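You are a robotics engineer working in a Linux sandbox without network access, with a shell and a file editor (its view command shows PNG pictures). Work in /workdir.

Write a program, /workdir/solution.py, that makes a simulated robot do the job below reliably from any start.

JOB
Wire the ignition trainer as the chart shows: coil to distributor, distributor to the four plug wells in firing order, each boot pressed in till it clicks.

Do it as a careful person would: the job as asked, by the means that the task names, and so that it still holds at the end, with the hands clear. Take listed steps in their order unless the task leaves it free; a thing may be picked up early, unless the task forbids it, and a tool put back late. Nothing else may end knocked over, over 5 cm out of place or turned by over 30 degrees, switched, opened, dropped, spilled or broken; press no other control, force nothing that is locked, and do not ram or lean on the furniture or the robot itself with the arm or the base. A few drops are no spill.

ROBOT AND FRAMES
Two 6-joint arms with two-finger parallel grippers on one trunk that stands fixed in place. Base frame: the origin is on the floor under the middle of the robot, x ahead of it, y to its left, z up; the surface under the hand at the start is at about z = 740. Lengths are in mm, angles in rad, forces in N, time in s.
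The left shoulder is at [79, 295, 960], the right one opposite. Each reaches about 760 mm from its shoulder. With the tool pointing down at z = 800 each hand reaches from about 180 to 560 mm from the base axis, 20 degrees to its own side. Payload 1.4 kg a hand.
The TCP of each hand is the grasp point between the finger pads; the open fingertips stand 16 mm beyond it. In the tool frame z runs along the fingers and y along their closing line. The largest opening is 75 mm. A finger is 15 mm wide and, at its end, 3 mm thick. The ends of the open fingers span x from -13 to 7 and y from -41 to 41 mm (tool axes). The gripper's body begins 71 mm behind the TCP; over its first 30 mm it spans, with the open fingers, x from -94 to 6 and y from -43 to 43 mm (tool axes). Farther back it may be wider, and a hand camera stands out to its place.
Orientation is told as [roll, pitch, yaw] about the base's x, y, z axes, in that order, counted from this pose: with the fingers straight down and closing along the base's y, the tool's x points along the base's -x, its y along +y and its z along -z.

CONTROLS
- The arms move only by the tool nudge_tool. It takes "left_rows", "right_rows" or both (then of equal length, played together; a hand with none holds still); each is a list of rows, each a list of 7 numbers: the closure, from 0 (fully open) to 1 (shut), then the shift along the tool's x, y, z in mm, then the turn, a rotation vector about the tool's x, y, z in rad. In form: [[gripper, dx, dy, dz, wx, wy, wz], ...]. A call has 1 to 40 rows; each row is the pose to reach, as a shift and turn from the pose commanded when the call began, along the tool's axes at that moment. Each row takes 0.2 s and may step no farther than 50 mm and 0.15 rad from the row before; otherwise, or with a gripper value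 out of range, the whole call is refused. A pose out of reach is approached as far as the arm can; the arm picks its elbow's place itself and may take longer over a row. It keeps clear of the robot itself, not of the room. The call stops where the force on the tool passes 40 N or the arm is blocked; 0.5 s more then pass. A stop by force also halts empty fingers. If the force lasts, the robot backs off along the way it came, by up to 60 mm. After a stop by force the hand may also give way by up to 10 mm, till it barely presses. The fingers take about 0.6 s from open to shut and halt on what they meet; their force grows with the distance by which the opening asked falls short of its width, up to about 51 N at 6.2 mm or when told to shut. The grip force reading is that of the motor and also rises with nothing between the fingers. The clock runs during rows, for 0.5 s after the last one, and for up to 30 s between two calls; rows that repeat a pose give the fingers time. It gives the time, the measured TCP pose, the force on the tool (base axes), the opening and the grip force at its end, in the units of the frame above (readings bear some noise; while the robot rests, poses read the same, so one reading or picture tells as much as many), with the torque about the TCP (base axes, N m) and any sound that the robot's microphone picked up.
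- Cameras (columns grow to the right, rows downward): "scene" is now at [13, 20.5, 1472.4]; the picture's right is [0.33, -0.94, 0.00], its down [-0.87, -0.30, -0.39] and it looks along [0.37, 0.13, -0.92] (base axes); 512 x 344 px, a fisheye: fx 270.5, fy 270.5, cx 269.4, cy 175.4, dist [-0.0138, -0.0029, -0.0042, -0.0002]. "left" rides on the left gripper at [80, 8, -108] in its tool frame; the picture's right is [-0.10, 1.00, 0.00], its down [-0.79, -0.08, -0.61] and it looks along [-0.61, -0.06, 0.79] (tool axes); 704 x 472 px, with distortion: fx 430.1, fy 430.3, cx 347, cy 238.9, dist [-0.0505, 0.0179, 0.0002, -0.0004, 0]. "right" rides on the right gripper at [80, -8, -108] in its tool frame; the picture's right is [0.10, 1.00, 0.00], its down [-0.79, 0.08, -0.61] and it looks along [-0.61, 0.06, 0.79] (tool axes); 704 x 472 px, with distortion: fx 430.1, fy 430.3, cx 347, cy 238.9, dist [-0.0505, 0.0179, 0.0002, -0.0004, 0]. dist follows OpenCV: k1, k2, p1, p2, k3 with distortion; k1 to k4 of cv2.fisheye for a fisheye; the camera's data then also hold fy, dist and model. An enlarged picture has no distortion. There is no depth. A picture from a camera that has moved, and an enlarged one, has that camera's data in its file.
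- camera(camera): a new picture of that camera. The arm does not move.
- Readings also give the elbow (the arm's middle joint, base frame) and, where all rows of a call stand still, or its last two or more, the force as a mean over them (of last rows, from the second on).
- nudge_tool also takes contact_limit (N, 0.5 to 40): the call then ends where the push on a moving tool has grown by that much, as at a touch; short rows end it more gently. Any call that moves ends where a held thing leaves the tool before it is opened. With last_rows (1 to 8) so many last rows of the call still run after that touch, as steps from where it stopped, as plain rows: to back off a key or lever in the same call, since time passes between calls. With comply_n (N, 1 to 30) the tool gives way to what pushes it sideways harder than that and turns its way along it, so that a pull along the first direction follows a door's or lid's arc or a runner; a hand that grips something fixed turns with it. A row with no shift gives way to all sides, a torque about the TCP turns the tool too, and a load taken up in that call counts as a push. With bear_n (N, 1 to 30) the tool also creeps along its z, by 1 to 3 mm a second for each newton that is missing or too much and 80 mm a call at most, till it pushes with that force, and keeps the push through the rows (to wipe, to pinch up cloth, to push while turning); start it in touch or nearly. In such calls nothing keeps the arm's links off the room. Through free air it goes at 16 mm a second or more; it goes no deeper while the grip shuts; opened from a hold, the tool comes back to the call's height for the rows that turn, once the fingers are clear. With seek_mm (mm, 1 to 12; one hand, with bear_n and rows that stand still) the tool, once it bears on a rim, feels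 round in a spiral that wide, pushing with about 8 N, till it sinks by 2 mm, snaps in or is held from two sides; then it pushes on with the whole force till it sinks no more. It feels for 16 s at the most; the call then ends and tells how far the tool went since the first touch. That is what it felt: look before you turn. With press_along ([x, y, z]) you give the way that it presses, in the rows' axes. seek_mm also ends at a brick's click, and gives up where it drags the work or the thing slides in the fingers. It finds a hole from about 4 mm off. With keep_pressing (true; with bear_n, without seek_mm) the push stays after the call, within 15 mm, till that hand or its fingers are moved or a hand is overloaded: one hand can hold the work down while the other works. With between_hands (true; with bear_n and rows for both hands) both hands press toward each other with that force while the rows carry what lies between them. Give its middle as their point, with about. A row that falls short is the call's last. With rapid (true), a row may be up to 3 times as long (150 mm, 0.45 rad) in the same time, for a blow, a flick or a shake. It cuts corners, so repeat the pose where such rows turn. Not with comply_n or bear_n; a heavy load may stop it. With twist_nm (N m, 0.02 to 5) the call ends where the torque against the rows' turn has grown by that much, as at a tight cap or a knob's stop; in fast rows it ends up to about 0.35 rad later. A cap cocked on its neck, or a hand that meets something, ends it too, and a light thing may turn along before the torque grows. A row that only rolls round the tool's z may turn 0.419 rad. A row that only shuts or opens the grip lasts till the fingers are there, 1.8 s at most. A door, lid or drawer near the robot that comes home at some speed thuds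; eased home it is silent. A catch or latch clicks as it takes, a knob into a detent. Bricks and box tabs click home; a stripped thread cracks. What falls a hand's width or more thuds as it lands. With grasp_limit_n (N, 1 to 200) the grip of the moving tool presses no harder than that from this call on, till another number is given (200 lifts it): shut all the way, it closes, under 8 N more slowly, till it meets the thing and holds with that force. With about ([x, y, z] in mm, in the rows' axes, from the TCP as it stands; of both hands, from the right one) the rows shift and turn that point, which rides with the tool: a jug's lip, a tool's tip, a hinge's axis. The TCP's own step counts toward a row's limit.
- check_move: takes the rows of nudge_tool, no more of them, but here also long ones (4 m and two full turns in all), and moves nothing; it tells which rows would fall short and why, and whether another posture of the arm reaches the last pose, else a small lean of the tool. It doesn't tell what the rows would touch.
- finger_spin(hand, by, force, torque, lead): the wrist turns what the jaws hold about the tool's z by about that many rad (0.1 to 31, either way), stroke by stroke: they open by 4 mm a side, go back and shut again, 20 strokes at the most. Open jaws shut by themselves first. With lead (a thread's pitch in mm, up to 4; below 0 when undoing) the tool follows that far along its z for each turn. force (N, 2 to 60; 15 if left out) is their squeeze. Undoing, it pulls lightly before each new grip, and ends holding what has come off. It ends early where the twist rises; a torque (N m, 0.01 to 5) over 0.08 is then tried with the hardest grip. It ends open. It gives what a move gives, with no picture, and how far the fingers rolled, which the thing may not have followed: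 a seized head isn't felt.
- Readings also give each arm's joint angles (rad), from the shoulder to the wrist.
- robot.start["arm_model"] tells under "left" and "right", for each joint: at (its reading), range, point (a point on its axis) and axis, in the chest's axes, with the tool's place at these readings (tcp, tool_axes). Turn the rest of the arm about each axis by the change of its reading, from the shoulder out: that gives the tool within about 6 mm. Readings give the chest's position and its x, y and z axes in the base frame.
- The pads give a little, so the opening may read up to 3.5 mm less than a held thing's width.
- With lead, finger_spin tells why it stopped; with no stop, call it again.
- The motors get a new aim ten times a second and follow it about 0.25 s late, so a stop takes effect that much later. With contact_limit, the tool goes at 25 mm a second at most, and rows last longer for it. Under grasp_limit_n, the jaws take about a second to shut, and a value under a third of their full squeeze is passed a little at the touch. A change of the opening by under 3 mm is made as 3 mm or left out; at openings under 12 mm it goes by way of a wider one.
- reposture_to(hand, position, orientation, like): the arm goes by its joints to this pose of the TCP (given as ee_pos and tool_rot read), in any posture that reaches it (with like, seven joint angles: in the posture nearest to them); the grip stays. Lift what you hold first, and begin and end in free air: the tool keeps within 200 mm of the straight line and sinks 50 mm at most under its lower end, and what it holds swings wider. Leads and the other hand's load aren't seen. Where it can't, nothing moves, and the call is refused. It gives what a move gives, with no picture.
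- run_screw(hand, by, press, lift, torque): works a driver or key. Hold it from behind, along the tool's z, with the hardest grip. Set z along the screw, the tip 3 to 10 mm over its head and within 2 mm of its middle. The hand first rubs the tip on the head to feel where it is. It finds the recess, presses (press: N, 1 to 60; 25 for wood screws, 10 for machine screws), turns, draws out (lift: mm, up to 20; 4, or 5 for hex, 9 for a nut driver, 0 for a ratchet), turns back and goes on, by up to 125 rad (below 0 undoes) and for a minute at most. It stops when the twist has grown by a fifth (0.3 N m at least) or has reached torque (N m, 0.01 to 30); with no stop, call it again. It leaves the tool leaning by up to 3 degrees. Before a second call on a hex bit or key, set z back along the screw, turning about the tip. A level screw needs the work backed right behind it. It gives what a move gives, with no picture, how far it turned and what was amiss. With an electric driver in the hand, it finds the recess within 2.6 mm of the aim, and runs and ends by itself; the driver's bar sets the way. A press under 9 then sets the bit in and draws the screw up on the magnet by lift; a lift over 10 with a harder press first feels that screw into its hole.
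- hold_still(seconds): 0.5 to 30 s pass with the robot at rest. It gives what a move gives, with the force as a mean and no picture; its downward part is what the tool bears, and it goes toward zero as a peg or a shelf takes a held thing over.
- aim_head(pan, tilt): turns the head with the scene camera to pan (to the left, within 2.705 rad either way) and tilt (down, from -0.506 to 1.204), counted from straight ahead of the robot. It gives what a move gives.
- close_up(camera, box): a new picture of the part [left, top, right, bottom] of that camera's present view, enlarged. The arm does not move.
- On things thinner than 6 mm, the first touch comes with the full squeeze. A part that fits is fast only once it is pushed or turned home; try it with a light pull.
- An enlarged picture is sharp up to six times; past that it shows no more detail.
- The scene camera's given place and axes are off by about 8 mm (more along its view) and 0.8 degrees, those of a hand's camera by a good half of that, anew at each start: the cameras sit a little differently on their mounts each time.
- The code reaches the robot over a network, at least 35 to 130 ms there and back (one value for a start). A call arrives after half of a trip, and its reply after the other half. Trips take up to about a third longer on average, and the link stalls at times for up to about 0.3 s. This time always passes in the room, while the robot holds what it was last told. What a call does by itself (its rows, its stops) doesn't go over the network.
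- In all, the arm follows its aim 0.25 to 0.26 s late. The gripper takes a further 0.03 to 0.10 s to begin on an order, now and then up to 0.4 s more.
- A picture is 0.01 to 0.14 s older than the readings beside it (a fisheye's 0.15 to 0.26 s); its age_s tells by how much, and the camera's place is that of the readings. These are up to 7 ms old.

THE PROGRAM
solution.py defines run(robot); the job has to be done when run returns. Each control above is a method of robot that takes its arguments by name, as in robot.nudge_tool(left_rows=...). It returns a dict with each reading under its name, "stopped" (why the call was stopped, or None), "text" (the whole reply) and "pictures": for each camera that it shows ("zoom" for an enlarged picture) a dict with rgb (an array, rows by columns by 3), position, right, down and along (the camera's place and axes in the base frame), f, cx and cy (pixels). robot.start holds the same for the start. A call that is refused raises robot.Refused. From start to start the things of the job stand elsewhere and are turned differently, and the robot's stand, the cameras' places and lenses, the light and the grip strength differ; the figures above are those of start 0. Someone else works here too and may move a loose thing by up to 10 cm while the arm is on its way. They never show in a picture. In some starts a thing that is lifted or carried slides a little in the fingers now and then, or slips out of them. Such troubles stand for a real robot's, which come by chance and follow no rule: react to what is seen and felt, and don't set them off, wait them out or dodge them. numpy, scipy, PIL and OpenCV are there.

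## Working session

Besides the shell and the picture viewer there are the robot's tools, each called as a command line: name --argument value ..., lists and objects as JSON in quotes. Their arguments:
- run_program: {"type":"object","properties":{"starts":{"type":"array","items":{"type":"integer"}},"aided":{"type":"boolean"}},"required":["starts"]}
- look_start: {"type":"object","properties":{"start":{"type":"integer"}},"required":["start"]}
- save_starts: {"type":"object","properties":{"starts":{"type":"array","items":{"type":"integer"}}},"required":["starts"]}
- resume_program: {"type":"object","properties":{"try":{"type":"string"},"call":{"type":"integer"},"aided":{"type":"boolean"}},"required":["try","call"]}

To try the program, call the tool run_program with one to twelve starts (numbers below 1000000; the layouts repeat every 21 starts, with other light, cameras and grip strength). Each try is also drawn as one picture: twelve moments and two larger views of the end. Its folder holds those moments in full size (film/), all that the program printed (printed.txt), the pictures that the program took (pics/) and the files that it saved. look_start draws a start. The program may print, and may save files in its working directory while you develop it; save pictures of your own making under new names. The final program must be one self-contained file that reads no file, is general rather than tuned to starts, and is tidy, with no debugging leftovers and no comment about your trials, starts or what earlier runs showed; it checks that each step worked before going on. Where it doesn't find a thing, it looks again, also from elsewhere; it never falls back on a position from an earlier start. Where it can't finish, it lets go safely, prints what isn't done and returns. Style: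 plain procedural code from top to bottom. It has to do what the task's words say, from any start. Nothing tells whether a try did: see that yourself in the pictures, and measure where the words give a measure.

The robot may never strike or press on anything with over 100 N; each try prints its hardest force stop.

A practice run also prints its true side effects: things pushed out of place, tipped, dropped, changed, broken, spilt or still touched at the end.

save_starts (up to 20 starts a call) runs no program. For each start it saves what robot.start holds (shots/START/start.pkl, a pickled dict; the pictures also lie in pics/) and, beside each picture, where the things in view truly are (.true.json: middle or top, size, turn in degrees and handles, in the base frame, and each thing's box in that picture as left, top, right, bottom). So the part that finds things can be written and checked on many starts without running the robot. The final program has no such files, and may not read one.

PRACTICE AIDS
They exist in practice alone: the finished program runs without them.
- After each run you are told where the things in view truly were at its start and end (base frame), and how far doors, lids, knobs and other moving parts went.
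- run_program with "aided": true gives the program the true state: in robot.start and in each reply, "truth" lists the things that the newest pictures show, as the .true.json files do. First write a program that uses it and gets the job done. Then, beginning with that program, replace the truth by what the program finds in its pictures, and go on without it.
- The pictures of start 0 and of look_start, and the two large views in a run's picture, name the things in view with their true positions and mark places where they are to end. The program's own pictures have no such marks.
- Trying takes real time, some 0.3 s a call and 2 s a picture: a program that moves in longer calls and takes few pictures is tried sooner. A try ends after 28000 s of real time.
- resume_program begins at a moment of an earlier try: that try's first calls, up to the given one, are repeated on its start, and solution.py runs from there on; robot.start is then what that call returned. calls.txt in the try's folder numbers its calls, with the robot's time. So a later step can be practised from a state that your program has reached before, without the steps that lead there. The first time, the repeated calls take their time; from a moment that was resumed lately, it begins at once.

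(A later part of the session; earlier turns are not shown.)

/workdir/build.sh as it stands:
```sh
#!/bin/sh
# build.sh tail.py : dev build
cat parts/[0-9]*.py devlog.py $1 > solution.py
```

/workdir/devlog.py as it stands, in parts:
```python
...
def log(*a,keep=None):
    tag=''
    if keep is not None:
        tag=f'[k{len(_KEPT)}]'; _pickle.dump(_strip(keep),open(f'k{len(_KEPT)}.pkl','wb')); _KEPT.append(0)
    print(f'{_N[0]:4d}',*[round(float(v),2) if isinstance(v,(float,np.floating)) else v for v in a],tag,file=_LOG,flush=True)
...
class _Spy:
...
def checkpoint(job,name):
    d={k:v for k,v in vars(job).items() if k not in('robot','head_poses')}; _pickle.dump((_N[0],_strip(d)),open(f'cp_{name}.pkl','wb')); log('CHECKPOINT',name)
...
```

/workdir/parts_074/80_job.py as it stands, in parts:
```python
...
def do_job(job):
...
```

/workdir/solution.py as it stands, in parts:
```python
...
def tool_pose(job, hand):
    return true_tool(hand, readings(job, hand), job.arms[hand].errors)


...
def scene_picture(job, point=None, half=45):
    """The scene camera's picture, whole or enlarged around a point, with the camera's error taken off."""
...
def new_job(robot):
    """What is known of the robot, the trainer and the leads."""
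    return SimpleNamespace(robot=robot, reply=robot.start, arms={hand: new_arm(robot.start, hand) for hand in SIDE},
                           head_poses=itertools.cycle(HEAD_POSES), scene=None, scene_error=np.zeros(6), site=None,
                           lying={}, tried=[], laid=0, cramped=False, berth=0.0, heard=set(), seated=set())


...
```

View /workdir/runs/075_start2005/film.png

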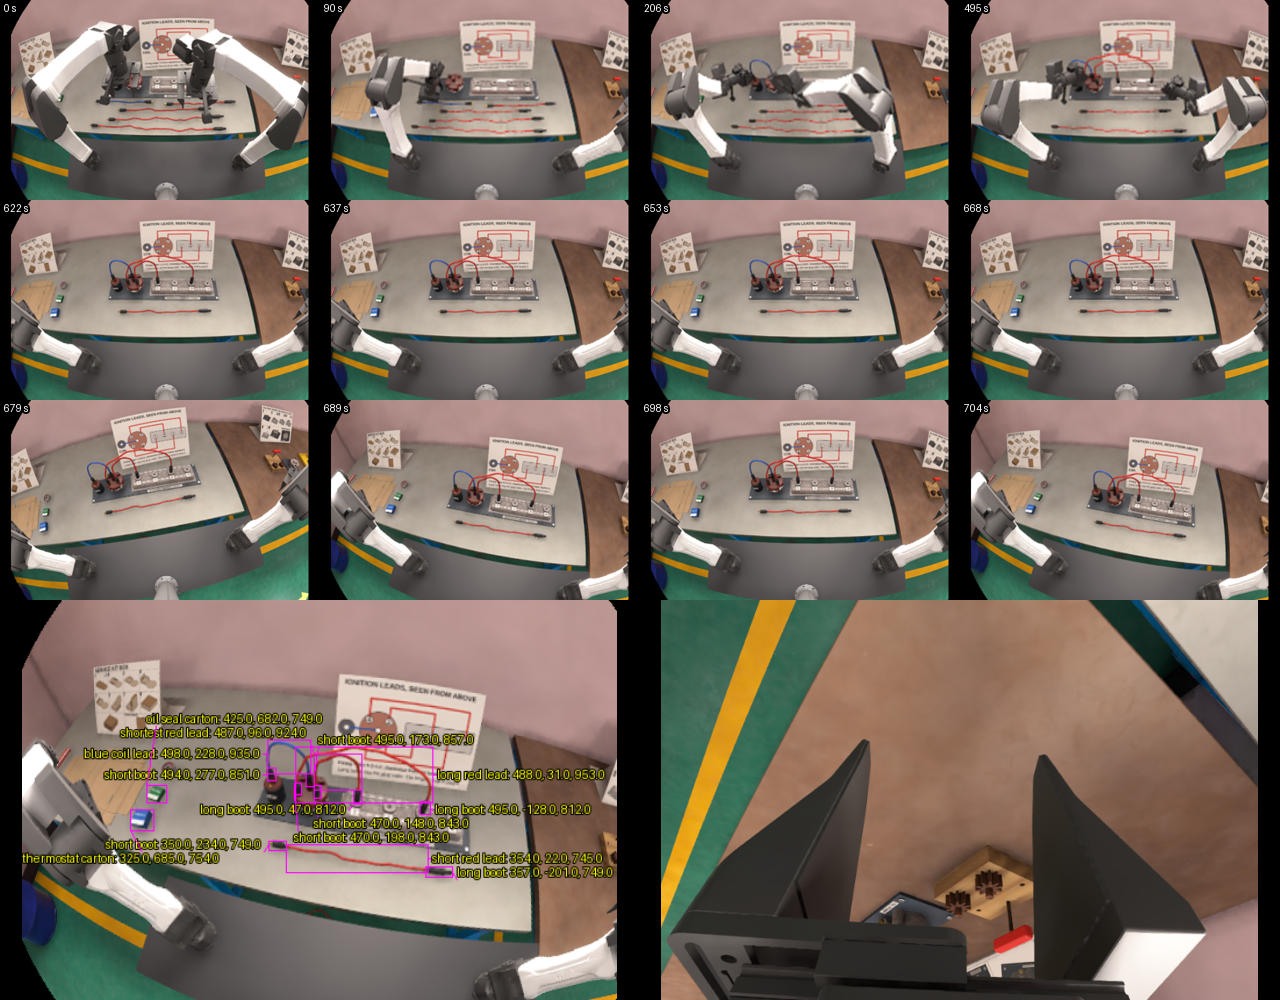

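```bash
cd /workdir && ls runs/075_start2005 runs/075_start2005/film; wc -l runs/075_start2005/calls.txt; sed -n 290,400p runs/075_start2005/calls.txt | cut -c1-220; cat P.py
```

```text
runs/075_start2005:
calls.txt
film
film.png
pics
printed.txt
solution.py

runs/075_start2005/film:
00_0s.png
01_90s.png
02_206s.png
03_495s.png
04_622s.png
05_637s.png
06_653s.png
07_668s.png
08_679s.png
09_689s.png
10_698s.png
11_704s.png
526 runs/075_start2005/calls.txt
290 524.6 s nudge_tool
291 530.9 s nudge_tool
292 537.4 s nudge_tool
293 537.5 s camera
294 537.6 s close_up
295 537.7 s close_up
296 537.8 s close_up
297 537.9 s close_up
298 542.8 s nudge_tool
299 550.6 s nudge_tool
300 550.7 s camera
301 553.0 s nudge_tool
302 555.4 s nudge_tool
303 557.0 s nudge_tool
304 558.8 s nudge_tool
305 560.4 s nudge_tool
306 569.2 s nudge_tool
307 570.6 s nudge_tool
308 570.6 s camera
309 570.8 s close_up
310 576.3 s nudge_tool
311 580.6 s nudge_tool
312 589.2 s nudge_tool
313 594.2 s nudge_tool
314 596.5 s nudge_tool
315 598.1 s nudge_tool
316 600.1 s nudge_tool
317 607.8 s nudge_tool
318 607.9 s camera
319 608.0 s close_up
320 608.1 s close_up
321 608.2 s close_up
322 608.3 s close_up
323 611.3 s aim_head
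324 612.1 s nudge_tool
325 612.2 s camera
326 612.3 s close_up
327 612.4 s close_up
328 612.5 s close_up
329 612.9 s camera
330 613.0 s close_up
331 613.1 s close_up
332 613.2 s close_up
333 613.3 s close_up
334 616.4 s aim_head
335 617.2 s nudge_tool
336 617.3 s camera
337 617.4 s close_up
338 617.5 s close_up
339 617.6 s close_up
340 618.0 s camera
341 618.1 s close_up
342 618.2 s close_up
343 618.4 s close_up
344 618.5 s close_up
345 621.3 s aim_head
346 622.1 s nudge_tool
347 622.2 s camera
348 622.3 s close_up
349 622.4 s close_up
350 622.5 s close_up
351 623.0 s camera
352 623.1 s close_up
353 623.2 s close_up
354 623.3 s close_up
355 623.4 s close_up
356 626.2 s aim_head
357 627.0 s nudge_tool
358 627.1 s camera
359 627.2 s close_up
360 627.3 s close_up
361 627.4 s close_up
362 627.8 s camera
363 627.9 s close_up
364 628.0 s close_up
365 628.1 s close_up
366 628.2 s close_up
367 631.2 s aim_head
368 632.0 s nudge_tool
369 632.1 s camera
370 632.2 s close_up
371 632.3 s close_up
372 632.4 s close_up
373 632.9 s camera
374 633.0 s close_up
375 633.1 s close_up
376 633.2 s close_up
377 633.3 s close_up
378 636.3 s aim_head
379 637.1 s nudge_tool
380 637.2 s camera
381 637.3 s close_up
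382 637.4 s close_up
383 637.5 s close_up
384 638.0 s camera
385 638.1 s close_up
386 638.2 s close_up
387 638.3 s close_up
388 638.4 s close_up
389 641.5 s aim_head
390 642.3 s nudge_tool
391 642.4 s camera
392 642.5 s close_up
393 642.6 s close_up
394 642.7 s close_up
395 643.1 s camera
396 643.2 s close_up
397 643.3 s close_up
398 643.4 s close_up
399 643.5 s close_up
400 646.6 s aim_head
"""dev: load all parts into one namespace"""
import glob,pickle
for _f in sorted(glob.glob('/workdir/parts/[0-9]*.py')): exec(compile(open(_f).read(),_f,'exec'))
np.set_printoptions(precision=2,suppress=True,linewidth=160)
def surveys():
    out={}
    for f in glob.glob('/workdir/runs/*_start*/survey.pkl'): out[int(f.split('start')[1].split('/')[0])]=f
    return dict(sorted(out.items()))
def load(f): return pickle.load(open(f,'rb'))
def overlay(c,E,scale=1,colour=(0,255,0),im=None):
    if im is None: im=cv2.resize(c['rgb'][...,::-1],None,fx=scale,fy=scale,interpolation=cv2.INTER_CUBIC).copy()
    uv,n,ok=drawn(c,E)
    for p in uv[ok]: cv2.circle(im,tuple(np.round(((p+.5)*scale-.5)*16).astype(int)),16,colour,-1,cv2.LINE_AA,4)
    return im
def sheet(ims,cols,name='m',width=None):
    if width: ims=[cv2.resize(i,(width,int(i.shape[0]*width/i.shape[1])),interpolation=cv2.INTER_AREA) for i in ims]
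    H=max(i.shape[0] for i in ims); W=max(i.shape[1] for i in ims); rows=-(-len(ims)//cols)
    out=np.zeros((rows*H,cols*W,3),np.uint8)
    for k,i in enumerate(ims): out[k//cols*H:k//cols*H+i.shape[0],k%cols*W:k%cols*W+i.shape[1]]=i
    cv2.imwrite(f'/workdir/v/{name}.png',out)
def label(im,t): cv2.putText(im,str(t),(5,20),0,0.6,(0,255,255),2); return im
def cp(run,name):
    n,d=load(glob.glob(f'/workdir/runs/{run}*/cp_{name}.pkl')[0]); return SimpleNamespace(**d)
def log(*a,keep=None): print(*a)
```

```bash
cd /workdir && ls runs/075_start2005/pics | grep png | awk -F_ '$1>=0' | sed -n '150,260p' | tr '\n' ' '; cat full.sh; cat devlog.py; cat inject.py | head -40
```

```text
387_zoom.png 388_zoom.png 389_zoom.png 390_scene.png 391_zoom.png 392_zoom.png 393_zoom.png 394_zoom.png 397_scene.png 398_zoom.png 399_zoom.png 400_zoom.png 401_scene.png 402_zoom.png 403_zoom.png 404_zoom.png 405_zoom.png 408_scene.png 409_zoom.png 410_zoom.png 411_zoom.png 412_scene.png 413_zoom.png 414_zoom.png 415_zoom.png 416_zoom.png 419_scene.png 420_zoom.png 421_zoom.png 422_zoom.png 423_scene.png 424_zoom.png 425_zoom.png 426_zoom.png 427_zoom.png 430_scene.png 431_zoom.png 432_zoom.png 433_zoom.png 434_scene.png 435_zoom.png 436_zoom.png 437_zoom.png 438_zoom.png 441_scene.png 442_zoom.png 443_zoom.png 444_zoom.png 445_scene.png 446_zoom.png 447_zoom.png 448_zoom.png 449_zoom.png 452_scene.png 453_zoom.png 454_zoom.png 455_zoom.png 456_scene.png 457_zoom.png 458_zoom.png 459_zoom.png 460_zoom.png 463_scene.png 464_zoom.png 465_zoom.png 466_zoom.png 467_scene.png 468_zoom.png 469_zoom.png 470_zoom.png 471_zoom.png 474_scene.png 475_zoom.png 476_zoom.png 477_zoom.png 478_scene.png 479_zoom.png 480_zoom.png 481_zoom.png 482_zoom.png 485_scene.png 486_zoom.png 487_zoom.png 488_zoom.png 489_scene.png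 490_zoom.png 491_zoom.png 492_zoom.png 493_zoom.png 496_scene.png 497_zoom.png 498_zoom.png 499_zoom.png 500_scene.png 501_zoom.png 502_zoom.png 503_zoom.png 504_zoom.png 507_scene.png 508_zoom.png 509_zoom.png 510_zoom.png 511_scene.png 512_zoom.png 513_zoom.png 514_zoom.png 515_zoom.png 518_scene.png 519_zoom.png 520_zoom.png 521_zoom.png #!/bin/sh
cat > tail.py <<EOT
def main(robot):
    do_job(new_job(_Spy(robot)))
EOT
./build.sh tail.py; python -m py_compile solution.py


import sys as _sys, pickle as _pickle, time as _time
_sys.path.insert(0,'/workdir')
np.set_printoptions(precision=2,suppress=True,linewidth=200)
_LOG=open('log.txt','w'); _N=[0]; _JOB=[None]
def _strip(o):
    if isinstance(o,dict): return {k:_strip(v) for k,v in o.items() if k not in('smooth','tones')}
    if isinstance(o,(list,tuple)): return [_strip(v) for v in o]
    return o
def log(*a,keep=None):
    tag=''
    if keep is not None:
        tag=f'[k{len(_KEPT)}]'; _pickle.dump(_strip(keep),open(f'k{len(_KEPT)}.pkl','wb')); _KEPT.append(0)
    print(f'{_N[0]:4d}',*[round(float(v),2) if isinstance(v,(float,np.floating)) else v for v in a],tag,file=_LOG,flush=True)
_KEPT=[]
class _Spy:
    def __init__(s,r): s._r=r; s.start=r.start; s.Refused=r.Refused
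    def __getattr__(s,n):
        def f(**k):
            _N[0]+=1; r=getattr(s._r,n)(**k)
            if 'left_ee_pos' in r:
                ex=[l for l in r['text'].split('\n') if not l.startswith(('left_','right_','chest','head','time','left joints allow','right joints allow','stops so far'))]
                if ex or r['stopped']: log('  !',n,r['stopped'],ex)
            return r
        return f
def checkpoint(job,name):
    d={k:v for k,v in vars(job).items() if k not in('robot','head_poses')}; _pickle.dump((_N[0],_strip(d)),open(f'cp_{name}.pkl','wb')); log('CHECKPOINT',name)
def restore(robot,path):
    n,d=_pickle.load(open(path,'rb')); _N[0]=n; j=new_job(robot); d.pop('reply')
    for h in SIDE: d['arms'][h]=SimpleNamespace(**{**vars(j.arms[h]),**vars(d['arms'][h])})
    vars(j).update(d); j.seated=set(j.seated); return j
def run(robot):
    import traceback
    try: main(robot)
    except Exception: log(traceback.format_exc()[-900:]); print('EXCEPTION')
def truth(job,pat='boot',cam='scene'):
    r=job.robot.camera(camera=cam); T=r.get('truth') or []
    T=T.get('things',T) if isinstance(T,dict) else T
    return [t for t in T if pat in t['name']]
def where(job,hand,socket,tag):
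    b=held_boot(job,hand); way=way_into(job,socket); d=b.tip-mouth_of(job,socket)
    log(' ',socket,tag,np.array([d@way,d@np.cross(UP,way),d[2]]),'tilt',np.degrees([b.axis@way,b.axis@np.cross(UP,way)]).round(1),'wind',np.round(1000*(job.arms[hand].aim-readings(job,hand))).astype(int),'droop',np.round(1000*job.arms[hand].slack[:,0]).astype(int),round(job.reply['time']))
def hands_gap(job):
    """dev: left fingertips in the right tool's frame, and the least gap between the hands' balls"""
    (pl,Rl),(pr,Rr)=tool_pose(job,'left'),tool_pose(job,'right')
    a,b=hand_balls('left',opening_of(job,'left')),hand_balls('right',opening_of(job,'right'))
    A,B=pl+a[:,:3]@Rl.T,pr+b[:,:3]@Rr.T
    return (pl+Rl@(0,0,16)-pr)@Rr, round(float((size(A[:,None]-B)-a[:,3:]-b[:,3]).min()),1)
import os as _os
_PLANS={0:{'coil lead':'hoist','lead 1':'second','lead 3':'left','lead 4':'hoist','lead 2':'pass'},
        1:{'coil lead':'second','lead 1':'hoist','lead 3':'second','lead 4':'right','lead 2':'hoist'},
        2:{'coil lead':'left','lead 1':'right','lead 3':'hoist','lead 4':'second','lead 2':'second'},
        3:{'coil lead':'right','lead 1':'left','lead 3':'right','lead 4':'left','lead 2':'right'}}
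_PLAN={}
def _drop(job,hand,what):
    arm=job.arms[hand]
    if not arm.held or _PLAN.get(arm.lead)!=what: return
    del _PLAN[arm.lead]; log('INJECT',arm.lead,what,hand); print('inject',arm.lead,what)
    held,arm.held=arm.held,None
    set_fingers(job,hand,50); job.reply=job.robot.hold_still(seconds=1.5); set_fingers(job,hand,0); arm.held=held
    send(job,{hand:np.array([arm.aim])})
    log('INJECT did not fall',opening_of(job,hand))
_hoist,_carry=hoist,carry
def hoist(job,hand,places,side):
    r=_hoist(job,hand,places,side)
    if job.arms[hand].sound: _drop(job,hand,'hoist')
    return r
def carry(job,poses):
    _carry(job,poses)
    if len(poses)==2:
        for h in SIDE: _drop(job,h,h)
    elif sum(bool(a.held) for a in job.arms.values())==1:
        h=next(iter(poses)); _drop(job,h,'pass' if (h,job.arms[h].lead)==('left',PASSED_ON) else 'second')
def main(robot):
    k=int(round(robot.start['left_ee_pos'][0]*10))%4
    import re
    m=re.search(r'start(\d+)',_os.getcwd()); log('cwd',_os.getcwd(),m)
    if m: k=int(m.group(1))%4
    _PLAN.update(_PLANS[k]); log('PLAN',k)
    do_job(new_job(_Spy(robot)))
```

```bash
cd /workdir; ls runs/075_start2005/pics | grep png | awk -F_ '$1>=285 && $1<=330' | tr '\n' ' '; cat mont.py
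```

```text
286_zoom.png 290_zoom.png 294_zoom.png 302_left.png 303_zoom.png 307_left.png 308_zoom.png 310_left.png 311_zoom.png 317_zoom.png 320_zoom.png 330_scene.png import sys,cv2,numpy as np
# usage: mont.py out cols width files...
out,cols,w=sys.argv[1],int(sys.argv[2]),int(sys.argv[3])
ims=[]
for f in sys.argv[4:]:
    im=cv2.imread(f)
    im=cv2.resize(im,(w,int(im.shape[0]*w/im.shape[1])),interpolation=cv2.INTER_AREA)
    cv2.putText(im,f.split('/')[-1][:-4],(4,16),0,0.5,(0,255,255),1)
    ims.append(im)
H=max(i.shape[0] for i in ims)
ims=[np.pad(i,((0,H-i.shape[0]),(0,0),(0,0))) for i in ims]
while len(ims)%cols: ims.append(ims[0]*0)
cv2.imwrite(out,np.vstack([np.hstack(ims[i:i+cols]) for i in range(0,len(ims),cols)]))
```

```bash
cd /workdir && ls runs/075_start2005/pics | grep png | awk -F_ '$1>=330 && $1<=400' | tr '\n' ' '; echo; ls runs/075_start2005/pics | grep png | wc -l; ls runs/075_start2005/pics | grep png | head -30 | tr '\n' ' '; grep -n -c "camera\|close_up" runs/075_start2005/calls.txt
```

```text
330_scene.png 331_zoom.png 332_zoom.png 333_zoom.png 334_zoom.png 337_left.png 346_left.png 347_zoom.png 357_scene.png 358_zoom.png 359_zoom.png 360_zoom.png 361_zoom.png 364_scene.png 365_zoom.png 366_zoom.png 367_zoom.png 368_scene.png 369_zoom.png 370_zoom.png 371_zoom.png 372_zoom.png 375_scene.png 376_zoom.png 377_zoom.png 378_zoom.png 379_scene.png 380_zoom.png 381_zoom.png 382_zoom.png 383_zoom.png 386_scene.png 387_zoom.png 388_zoom.png 389_zoom.png 390_scene.png 391_zoom.png 392_zoom.png 393_zoom.png 394_zoom.png 397_scene.png 398_zoom.png 399_zoom.png 400_zoom.png 
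296
000_left.png 000_right.png 000_scene.png 006_scene.png 007_zoom.png 008_zoom.png 009_zoom.png 012_left.png 013_left.png 015_left.png 018_left.png 020_left.png 023_left.png 027_right.png 028_right.png 030_right.png 033_right.png 035_right.png 038_right.png 041_scene.png 042_zoom.png 043_zoom.png 044_zoom.png 045_zoom.png 050_left.png 060_left.png 061_zoom.png 065_right.png 068_right.png 070_right.png 293
```

```bash
cd /workdir && P=runs/075_start2005/pics; python mont.py v/m.png 3 520 $P/330_scene.png $P/331_zoom.png $P/337_left.png $P/346_left.png $P/347_zoom.png $P/357_scene.png
```

```text
(no output)
```

View /workdir/v/m.png

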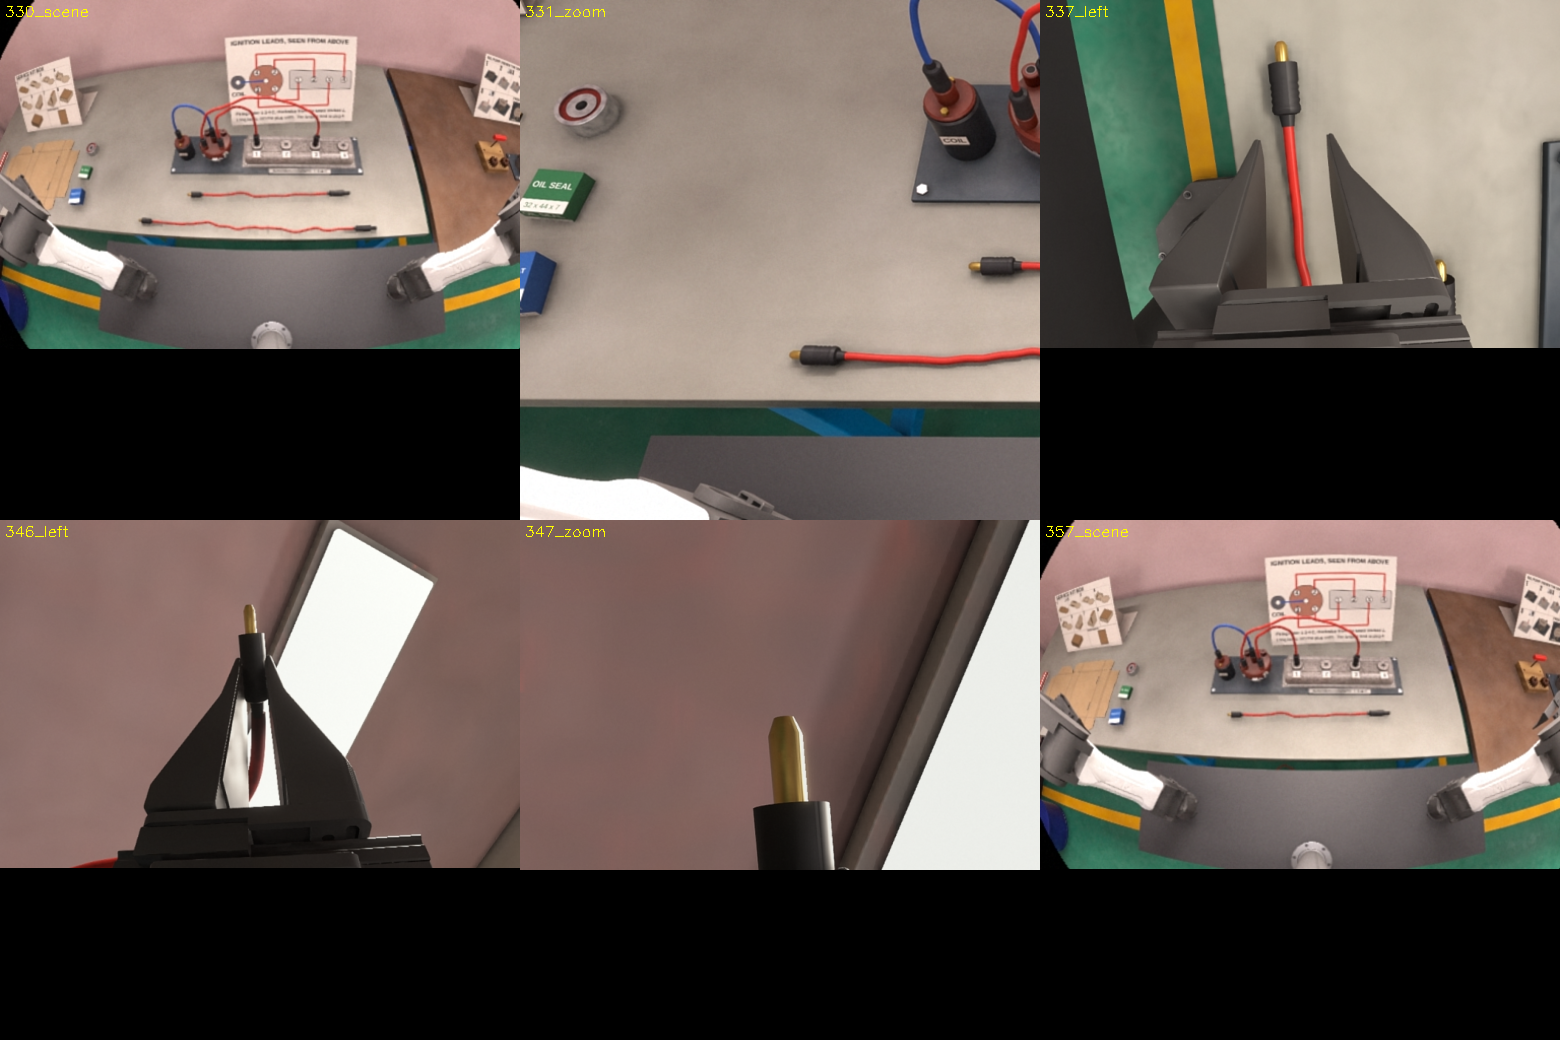

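```bash
cd /workdir && grep -n "log(\|checkpoint(" parts/60_take.py parts/80_job.py | cut -c1-220; cat build.sh res.sh resm.sh; grep -h "badly" runs/0[5-7]*/printed.txt | sort | uniq -c; grep -l "holds its boot badly" runs/0[5-7]*/printed.txt
```

```text
parts/60_take.py:60:        log("at grip", (at - p) @ R, turn_of(R.T @ axes))
parts/60_take.py:62:        log("opening", opening_of(job, hand), job.reply[hand + "_finger_force"])
parts/60_take.py:77:    log("held", hand, held.merit, held.tip, np.degrees(np.arctan2(held.axis[0], held.axis[2])), held.axis[1], held.narrowed, opening_of(job, hand), keep=(cams[0], held) if afresh else None)
parts/60_take.py:109:    log("grip", hand, depth, behind)
parts/60_take.py:119:    log("lying", hand, seen.merit, seen.tip - boot.tip, seen.axis, boot.axis, keep=(cam, seen))
parts/60_take.py:181:    log("hoist", _, p, axis, R[:, 2], reach(job, hand, p, R)[1])
parts/60_take.py:204:    log("spot", boot.merit, boot.back - expected.back, boot.axis, keep=(cam, boot))
parts/60_take.py:234:        log("hanging", swing, job.reply["time"])
parts/60_take.py:245:    log("final", boot.back, boot.axis)
parts/60_take.py:304:    log("lay", _, to_trainer(job.site, p + R @ held.back), way, R @ held.axis, R[:, 2])
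parts/80_job.py:43:            cost += (6 * clutter(view, boot) - 10 * np.log(boot.odds[lead]) - 4 * np.log(boot.merit) + (hand == "right")
parts/80_job.py:45:            log("option", hand, boot.kind, boot.tip, grip[1], cost, boot.odds[lead], boot.merit, clutter(view, boot))
parts/80_job.py:124:    log("gap", hands_gap(job))  # dev
parts/80_job.py:125:    log(keep=scene_picture(job, mouth_of(job, "well 1") + 60 * UP, 110))
parts/80_job.py:145:    checkpoint(job, "front" + socket.replace(" ", ""))
parts/80_job.py:148:    log(keep=scene_picture(job, mouth_of(job, "well 1") + 60 * UP, 110))
parts/80_job.py:183:    log("STEP", lead, holders, job.reply["time"])
parts/80_job.py:185:        checkpoint(job, "begin" + lead[-1] + str(_N[0]))
parts/80_job.py:210:    checkpoint(job, "cal")
parts/80_job.py:245:        log("TROUBLE", trouble, keep=scene_picture(job))
parts/80_job.py:246:        if isinstance(trouble, ValueError): log(__import__("traceback").format_exc()[-900:])  # dev
parts/80_job.py:281:    if job.site: log("END", job.reply["time"], job.heard, keep=[scene_picture(job, to_world(job.site, (0, y, 840))) for y in (30, -160, -350)])  # dev
#!/bin/sh
# build.sh tail.py : dev build
cat parts/[0-9]*.py devlog.py $1 > solution.py
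#!/bin/sh
# res.sh RUN CP : build a dev program that resumes from a checkpoint
f=$(ls /workdir/runs/$1*/cp_$2*.pkl | head -1)
cat > tail.py <<EOT
def main(robot):
    robot=_Spy(robot); job=restore(robot,'$f')
    ${3:-do_job(job)}
EOT
./build.sh tail.py; python -c "
import pickle;print('$f',pickle.load(open('$f','rb'))[0])"; python -m py_compile solution.py
#!/bin/sh
# resm.sh RUN:CP ... : dev program that resumes from the checkpoint that belongs to the start in its cwd
d=""
for a in "$@"; do f=$(ls /workdir/runs/${a%%:*}/cp_${a##*:}*.pkl | head -1); s=${a%%:*}; s=${s##*start}; d="$d$s:'$f',"; python -c "
import pickle;print('${a%%:*}',pickle.load(open('$f','rb'))[0])"; done
cat > tail.py <<EOT
def main(robot):
    import os,re
    robot=_Spy(robot); job=restore(robot,{$d}[int(re.search(r'start(\d+)',os.getcwd()).group(1))])
    vars(job.arms['right']).update(lead='lead 2',sound=True) if job.arms['right'].lead is None and job.arms['right'].held else 0
    do_job(job)
EOT
./build.sh tail.py; python -m py_compile solution.py
      1 Setback: the left hand has taken its boot badly.
      7 Setback: the left hand holds its boot badly.
      3 Setback: the right hand has taken its boot badly.
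      2 Setback: the right hand holds its boot badly.
runs/054_start20/printed.txt
runs/057_start103/printed.txt
runs/058_start216/printed.txt
runs/059_start217/printed.txt
runs/061_start1000/printed.txt
runs/074_start5046/printed.txt
runs/075_start2003/printed.txt
runs/075_start2005/printed.txt
```

```bash
cd /workdir && for r in 054_start20 057_start103 058_start216 059_start217 074_start5046; do echo == $r; grep -B4 -A3 "holds its boot badly" runs/$r/log.txt | cut -c1-200; done; echo; grep -h " grip " runs/0[5-7]*/log.txt | grep -v "at grip" | awk '{print $3,$4,$5}' > /tmp/grips.txt; python -c "
import numpy as np
L=[l.split() for l in open('/tmp/grips.txt')]
for h in ('left','right'):
    a=np.array([[float(x) for x in l[1:]] for l in L if l[0]==h]); print(h,len(a)); print(np.percentile(a,[0,1,5,25,50,75,95,99,100],axis=0).T.round(1))"
```

```text
== 054_start20
 326 hoist 1.26 [ 334.1   142.42 1382.99] [-0. -0. -1.] [0.94 0.34 0.08] 0.19 
 326 haul 0.0 47.47 59.7 [59.7 87.9] 0.14 
 330 held left 0.7 [27.03  0.05 32.1 ] 64.94 0.06 0.38 10.3 [k94]
 330 grip left 19.46 -0.1 
 331 TROUBLE the left hand holds its boot badly [k95]
 331 STEP lead 4 ['left'] 613.8 
 331 lay 1.08 [-105.  210.  754.] [ 0. -1. -0.] [-0.  1. -0.] [-0.    0.42 -0.91] 
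 331 hoist 1.33 [ 386.54  -26.15 1331.23] [-0. -0. -1.] [0.96 0.16 0.23] 0.28 
== 057_start103
 828 STEP lead 2 ['left'] 1398.7 
 830 hoist 0.42 [ 334.64  113.74 1189.38] [-0.01 -0.12 -0.99] [ 0.83 -0.   -0.56] 0.33 
 830 haul 0.0 93.22 47.15 [ 47.15 105.86] 0.09 
 833 held left 0.0 [105.86   0.    39.52] 72.95 0.0 0.66 5.4 [k251]
 834 TROUBLE the left hand holds its boot badly [k252]
 834 STEP lead 2 ['left'] 1413.8 
 834 lay 0.04 [-150.   60.  754.] [ 0.01 -1.   -0.  ] [-0.01  1.    0.  ] [-0.    0.29 -0.96] 
 834 hoist 0.7 [ 370.63  -84.37 1137.69] [-0.03 -0.12 -0.99] [ 0.95 -0.08 -0.32] 0.28 
== 058_start216
 146 hoist 0.24 [ 340.6   199.3  1070.83] [-0.02 -0.29 -0.96] [ 0.4  -0.04 -0.92] 0.27 
 146 haul 0.0 48.11 44.74 [44.74 91.65] 0.06 
 149 held left 0.88 [28.78 -0.26 32.09] 65.72 -0.02 0.35 10.0 [k40]
 149 grip left 19.1 1.58 
 150 TROUBLE the left hand holds its boot badly [k41]
 150 STEP lead 1 ['left'] 311.1 
 150 lay 0.82 [-105.   60.  754.] [ 0.01 -1.   -0.  ] [-0.01  1.    0.  ] [-0.    0.41 -0.91] 
 150 hoist 0.49 [ 404.25   75.06 1018.44] [-0.02 -0.29 -0.96] [ 0.4  -0.01 -0.92] 0.36 
== 059_start217
 161 hoist 0.27 [ 341.16 -208.65 1063.44] [-0.02  0.29 -0.96] [ 0.37 -0.14 -0.92] 0.24 
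 161 haul 0.0 52.06 55.52 [ 57.3  137.53] 0.1 
 164 held right 0.79 [33.51 -2.69 41.48] 64.14 -0.08 0.33 9.4 [k39]
 164 grip right 25.24 -1.63 
 165 TROUBLE the right hand holds its boot badly [k40]
 165 STEP lead 1 ['right'] 306.9 
 165 lay 1.5 [-150. -210.  754.] [ 0.06  1.   -0.  ] [-0.06 -1.    0.  ] [-0.03 -0.43 -0.9 ] 
 165 hoist 0.24 [ 374.54  -46.96 1017.8 ] [-0.02  0.29 -0.96] [ 0.39 -0.01 -0.92] 0.37 
== 074_start5046
 153 hoist 0.24 [ 334.95  198.24 1073.7 ] [-0.02 -0.29 -0.96] [ 0.4  -0.04 -0.92] 0.26 
 153 haul 0.0 43.67 43.45 [43.45 87.19] 0.06 
 156 held left 0.83 [30.84 -0.71 34.61] 65.03 -0.02 0.35 9.9 [k40]
 156 grip left 20.25 4.02 
 157 TROUBLE the left hand holds its boot badly [k41]
 157 STEP lead 1 ['left'] 296.4 
 157 lay 1.02 [-105.   90.  754.] [ 0.01 -1.   -0.  ] [-0.01  1.   -0.  ] [-0.    0.42 -0.91] 
 157 hoist 0.53 [ 394.54  114.02 1020.76] [-0.02 -0.29 -0.96] [ 0.4  -0.   -0.92] 0.38 
--
 502 STEP lead 2 ['left'] 913.1 
 504 hoist 0.42 [ 332.85  115.17 1188.95] [-0.01 -0.12 -0.99] [ 0.83  0.   -0.56] 0.34 
 504 haul 0.0 42.97 2.06 [ 2.06 96.26] 0.12 
 507 held left 0.0 [104.09   0.    40.19] 72.58 0.0 0.64 5.7 [k142]
 508 TROUBLE the left hand holds its boot badly [k143]
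 508 STEP lead 2 ['left'] 927.5 
 508 lay 0.02 [-150.   60.  754.] [ 0.01 -1.   -0.  ] [-0.01  1.    0.  ] [-0.    0.3  -0.95] 
 508 hoist 0.7 [ 368.16  -89.09 1137.15] [-0.03 -0.12 -0.99] [ 0.94 -0.08 -0.32] 0.27 

left 399
[[-7.2 -0.2  4.1  8.3  9.8 11.  14.5 18.7 21.5]
 [-4.9 -3.7 -2.1  0.1  1.4  2.4  5.5  9.2 10.2]]
right 611
[[-8.3 -1.6  1.7  8.1 10.1 11.8 15.  17.8 25.2]
 [-5.9 -5.7 -2.8 -0.6  0.6  2.1  5.2  6.7  8.3]]
```

```bash
cd /workdir && sed -n 298,312p parts/60_take.py && cat > lay.py <<'EOT'
_haul,_let_go,_lay=haul,let_go,lay_down
_IN=[False]
def haul(job,hand,p,R,pace):
    _haul(job,hand,p,R,pace)
    if _IN[0]: log('LAYPIC haul',tool_pose(job,hand)[0],keep=scene_picture(job))
def let_go(job,hand,*a):
    if _IN[0]: log('LAYPIC before letting go',keep=scene_picture(job))
    _let_go(job,hand,*a)
    if _IN[0]: log('LAYPIC let go',keep=scene_picture(job))
def lay_down(job,hand):
    checkpoint(job,'lay'+str(_N[0]))
    _IN[0]=True
    try: _lay(job,hand)
    finally: _IN[0]=False
_well=well_held; _ONCE=set()
def well_held(job,hand):
    import sys
    r=_well(job,hand)
    if sys._getframe(1).f_code.co_name=='take_other_end' and job.arms[hand].lead=='lead 4' and not _ONCE:
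        _ONCE.add(1); log('FORCED',r); return False
    return r
PATIENCE=25
def main(robot):
    do_job(new_job(_Spy(robot)))
EOT
./build.sh lay.py; python -m py_compile solution.py
```

```text
def lay_down(job, hand):
    """Let the held lead's free end down on the table, drag it straight and let go of it."""
    held, lead = job.arms[hand].held, job.arms[hand].lead
    s = SIDE[owner_of(lead, held, hand)]
    _, p, R, way = plan_laying(job, hand, held, lead)
    x, y = (p + R @ held.back + (LEADS[lead][0] + RUN_IN) * way)[:2]
    log("lay", _, to_trainer(job.site, p + R @ held.back), way, R @ held.axis, R[:, 2])
    hoist(job, hand, [(x, s * (max(s * y, -330) + nearer), 820) for nearer in (0, 30, 90, 160, 240)], s)
    at, axes = tool_pose(job, hand)
    haul(job, hand, at - 50 * UP, axes, 16)
    haul(job, hand, p + 25 * UP, R, 16)
    glide(job, hand, p, R, 5, free=False)
    let_go(job, hand)
    job.lying[lead] = SimpleNamespace(places=p + np.arange(-40, LEADS[lead][0] + 80, 10)[:, None] * way)
```

run_program --starts '[2005]'

```text
start 2005: the program ran to its end; ended at 950 s after 561 calls; force stops 1, the hardest at 40 N; side effects: none; picture: runs/076_start2005/film.png
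truly, at the start (base frame, mm): blue coil lead middle [399.0, 235.0, 745.0]; short boot middle [402.0, 382.0, 749.0], turned 0.0 degrees; short boot middle [397.0, 87.0, 749.0], turned 179.0 degrees; shortest red lead middle [390.0, -176.0, 745.0]; short boot middle [384.0, -9.0, 749.0], turned 4.0 degrees; long boot middle [398.0, -354.0, 749.0], turned -178.0 degrees; short red lead middle [354.0, 22.0, 745.0]; short boot middle [350.0, 234.0, 749.0], turned 7.0 degrees; long boot middle [357.0, -201.0, 749.0], turned 154.0 degrees; long red lead middle [304.0, 16.0, 744.0]; short boot middle [296.0, 288.0, 749.0], turned 3.0 degrees; long boot middle [312.0, -267.0, 749.0], turned -179.0 degrees; longest red lead middle [253.0, 62.0, 744.0]; short boot middle [260.0, 384.0, 749.0], turned 99.0 degrees; long boot middle [246.0, -271.0, 749.0], turned -1.0 degrees
truly, at the end (base frame, mm): blue coil lead middle [505.0, 225.0, 934.0]; short boot middle [495.0, 277.0, 851.0], turned -28.0 degrees; short boot middle [495.0, 173.0, 857.0], turned -155.0 degrees; shortest red lead middle [498.0, 104.0, 921.0]; short boot middle [470.0, 149.0, 843.0], turned -2.0 degrees; long boot middle [495.0, 47.0, 812.0], turned -129.0 degrees; short red lead middle [499.0, 50.0, 939.0]; short boot middle [520.0, 148.0, 842.0], turned 10.0 degrees; long boot middle [495.0, -41.0, 812.0], turned -144.0 degrees; long red lead middle [486.0, 31.0, 953.0]; short boot middle [470.0, 198.0, 843.0], turned -20.0 degrees; long boot middle [495.0, -129.0, 812.0], turned 118.0 degrees; longest red lead middle [484.0, -4.0, 959.0]; long boot middle [495.0, -216.0, 812.0], turned 104.0 degrees; thermostat carton middle [325.0, 685.0, 754.0], turned -84.0 degrees; oil seal carton middle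 [425.0, 682.0, 749.0], turned -95.0 degrees
truly, parts that move: brown kit box inner wall turns from 90 (shut) to 0 (open) degrees: -0 at the start, -0 to -0 on the way, -0 at the end; brown kit box left front ear turns from 90 (shut) to 0 (open) degrees: -0 at the start, -0 to -0 on the way, -0 at the end
Setback: the left hand holds its boot badly.
All five leads are plugged in.
```

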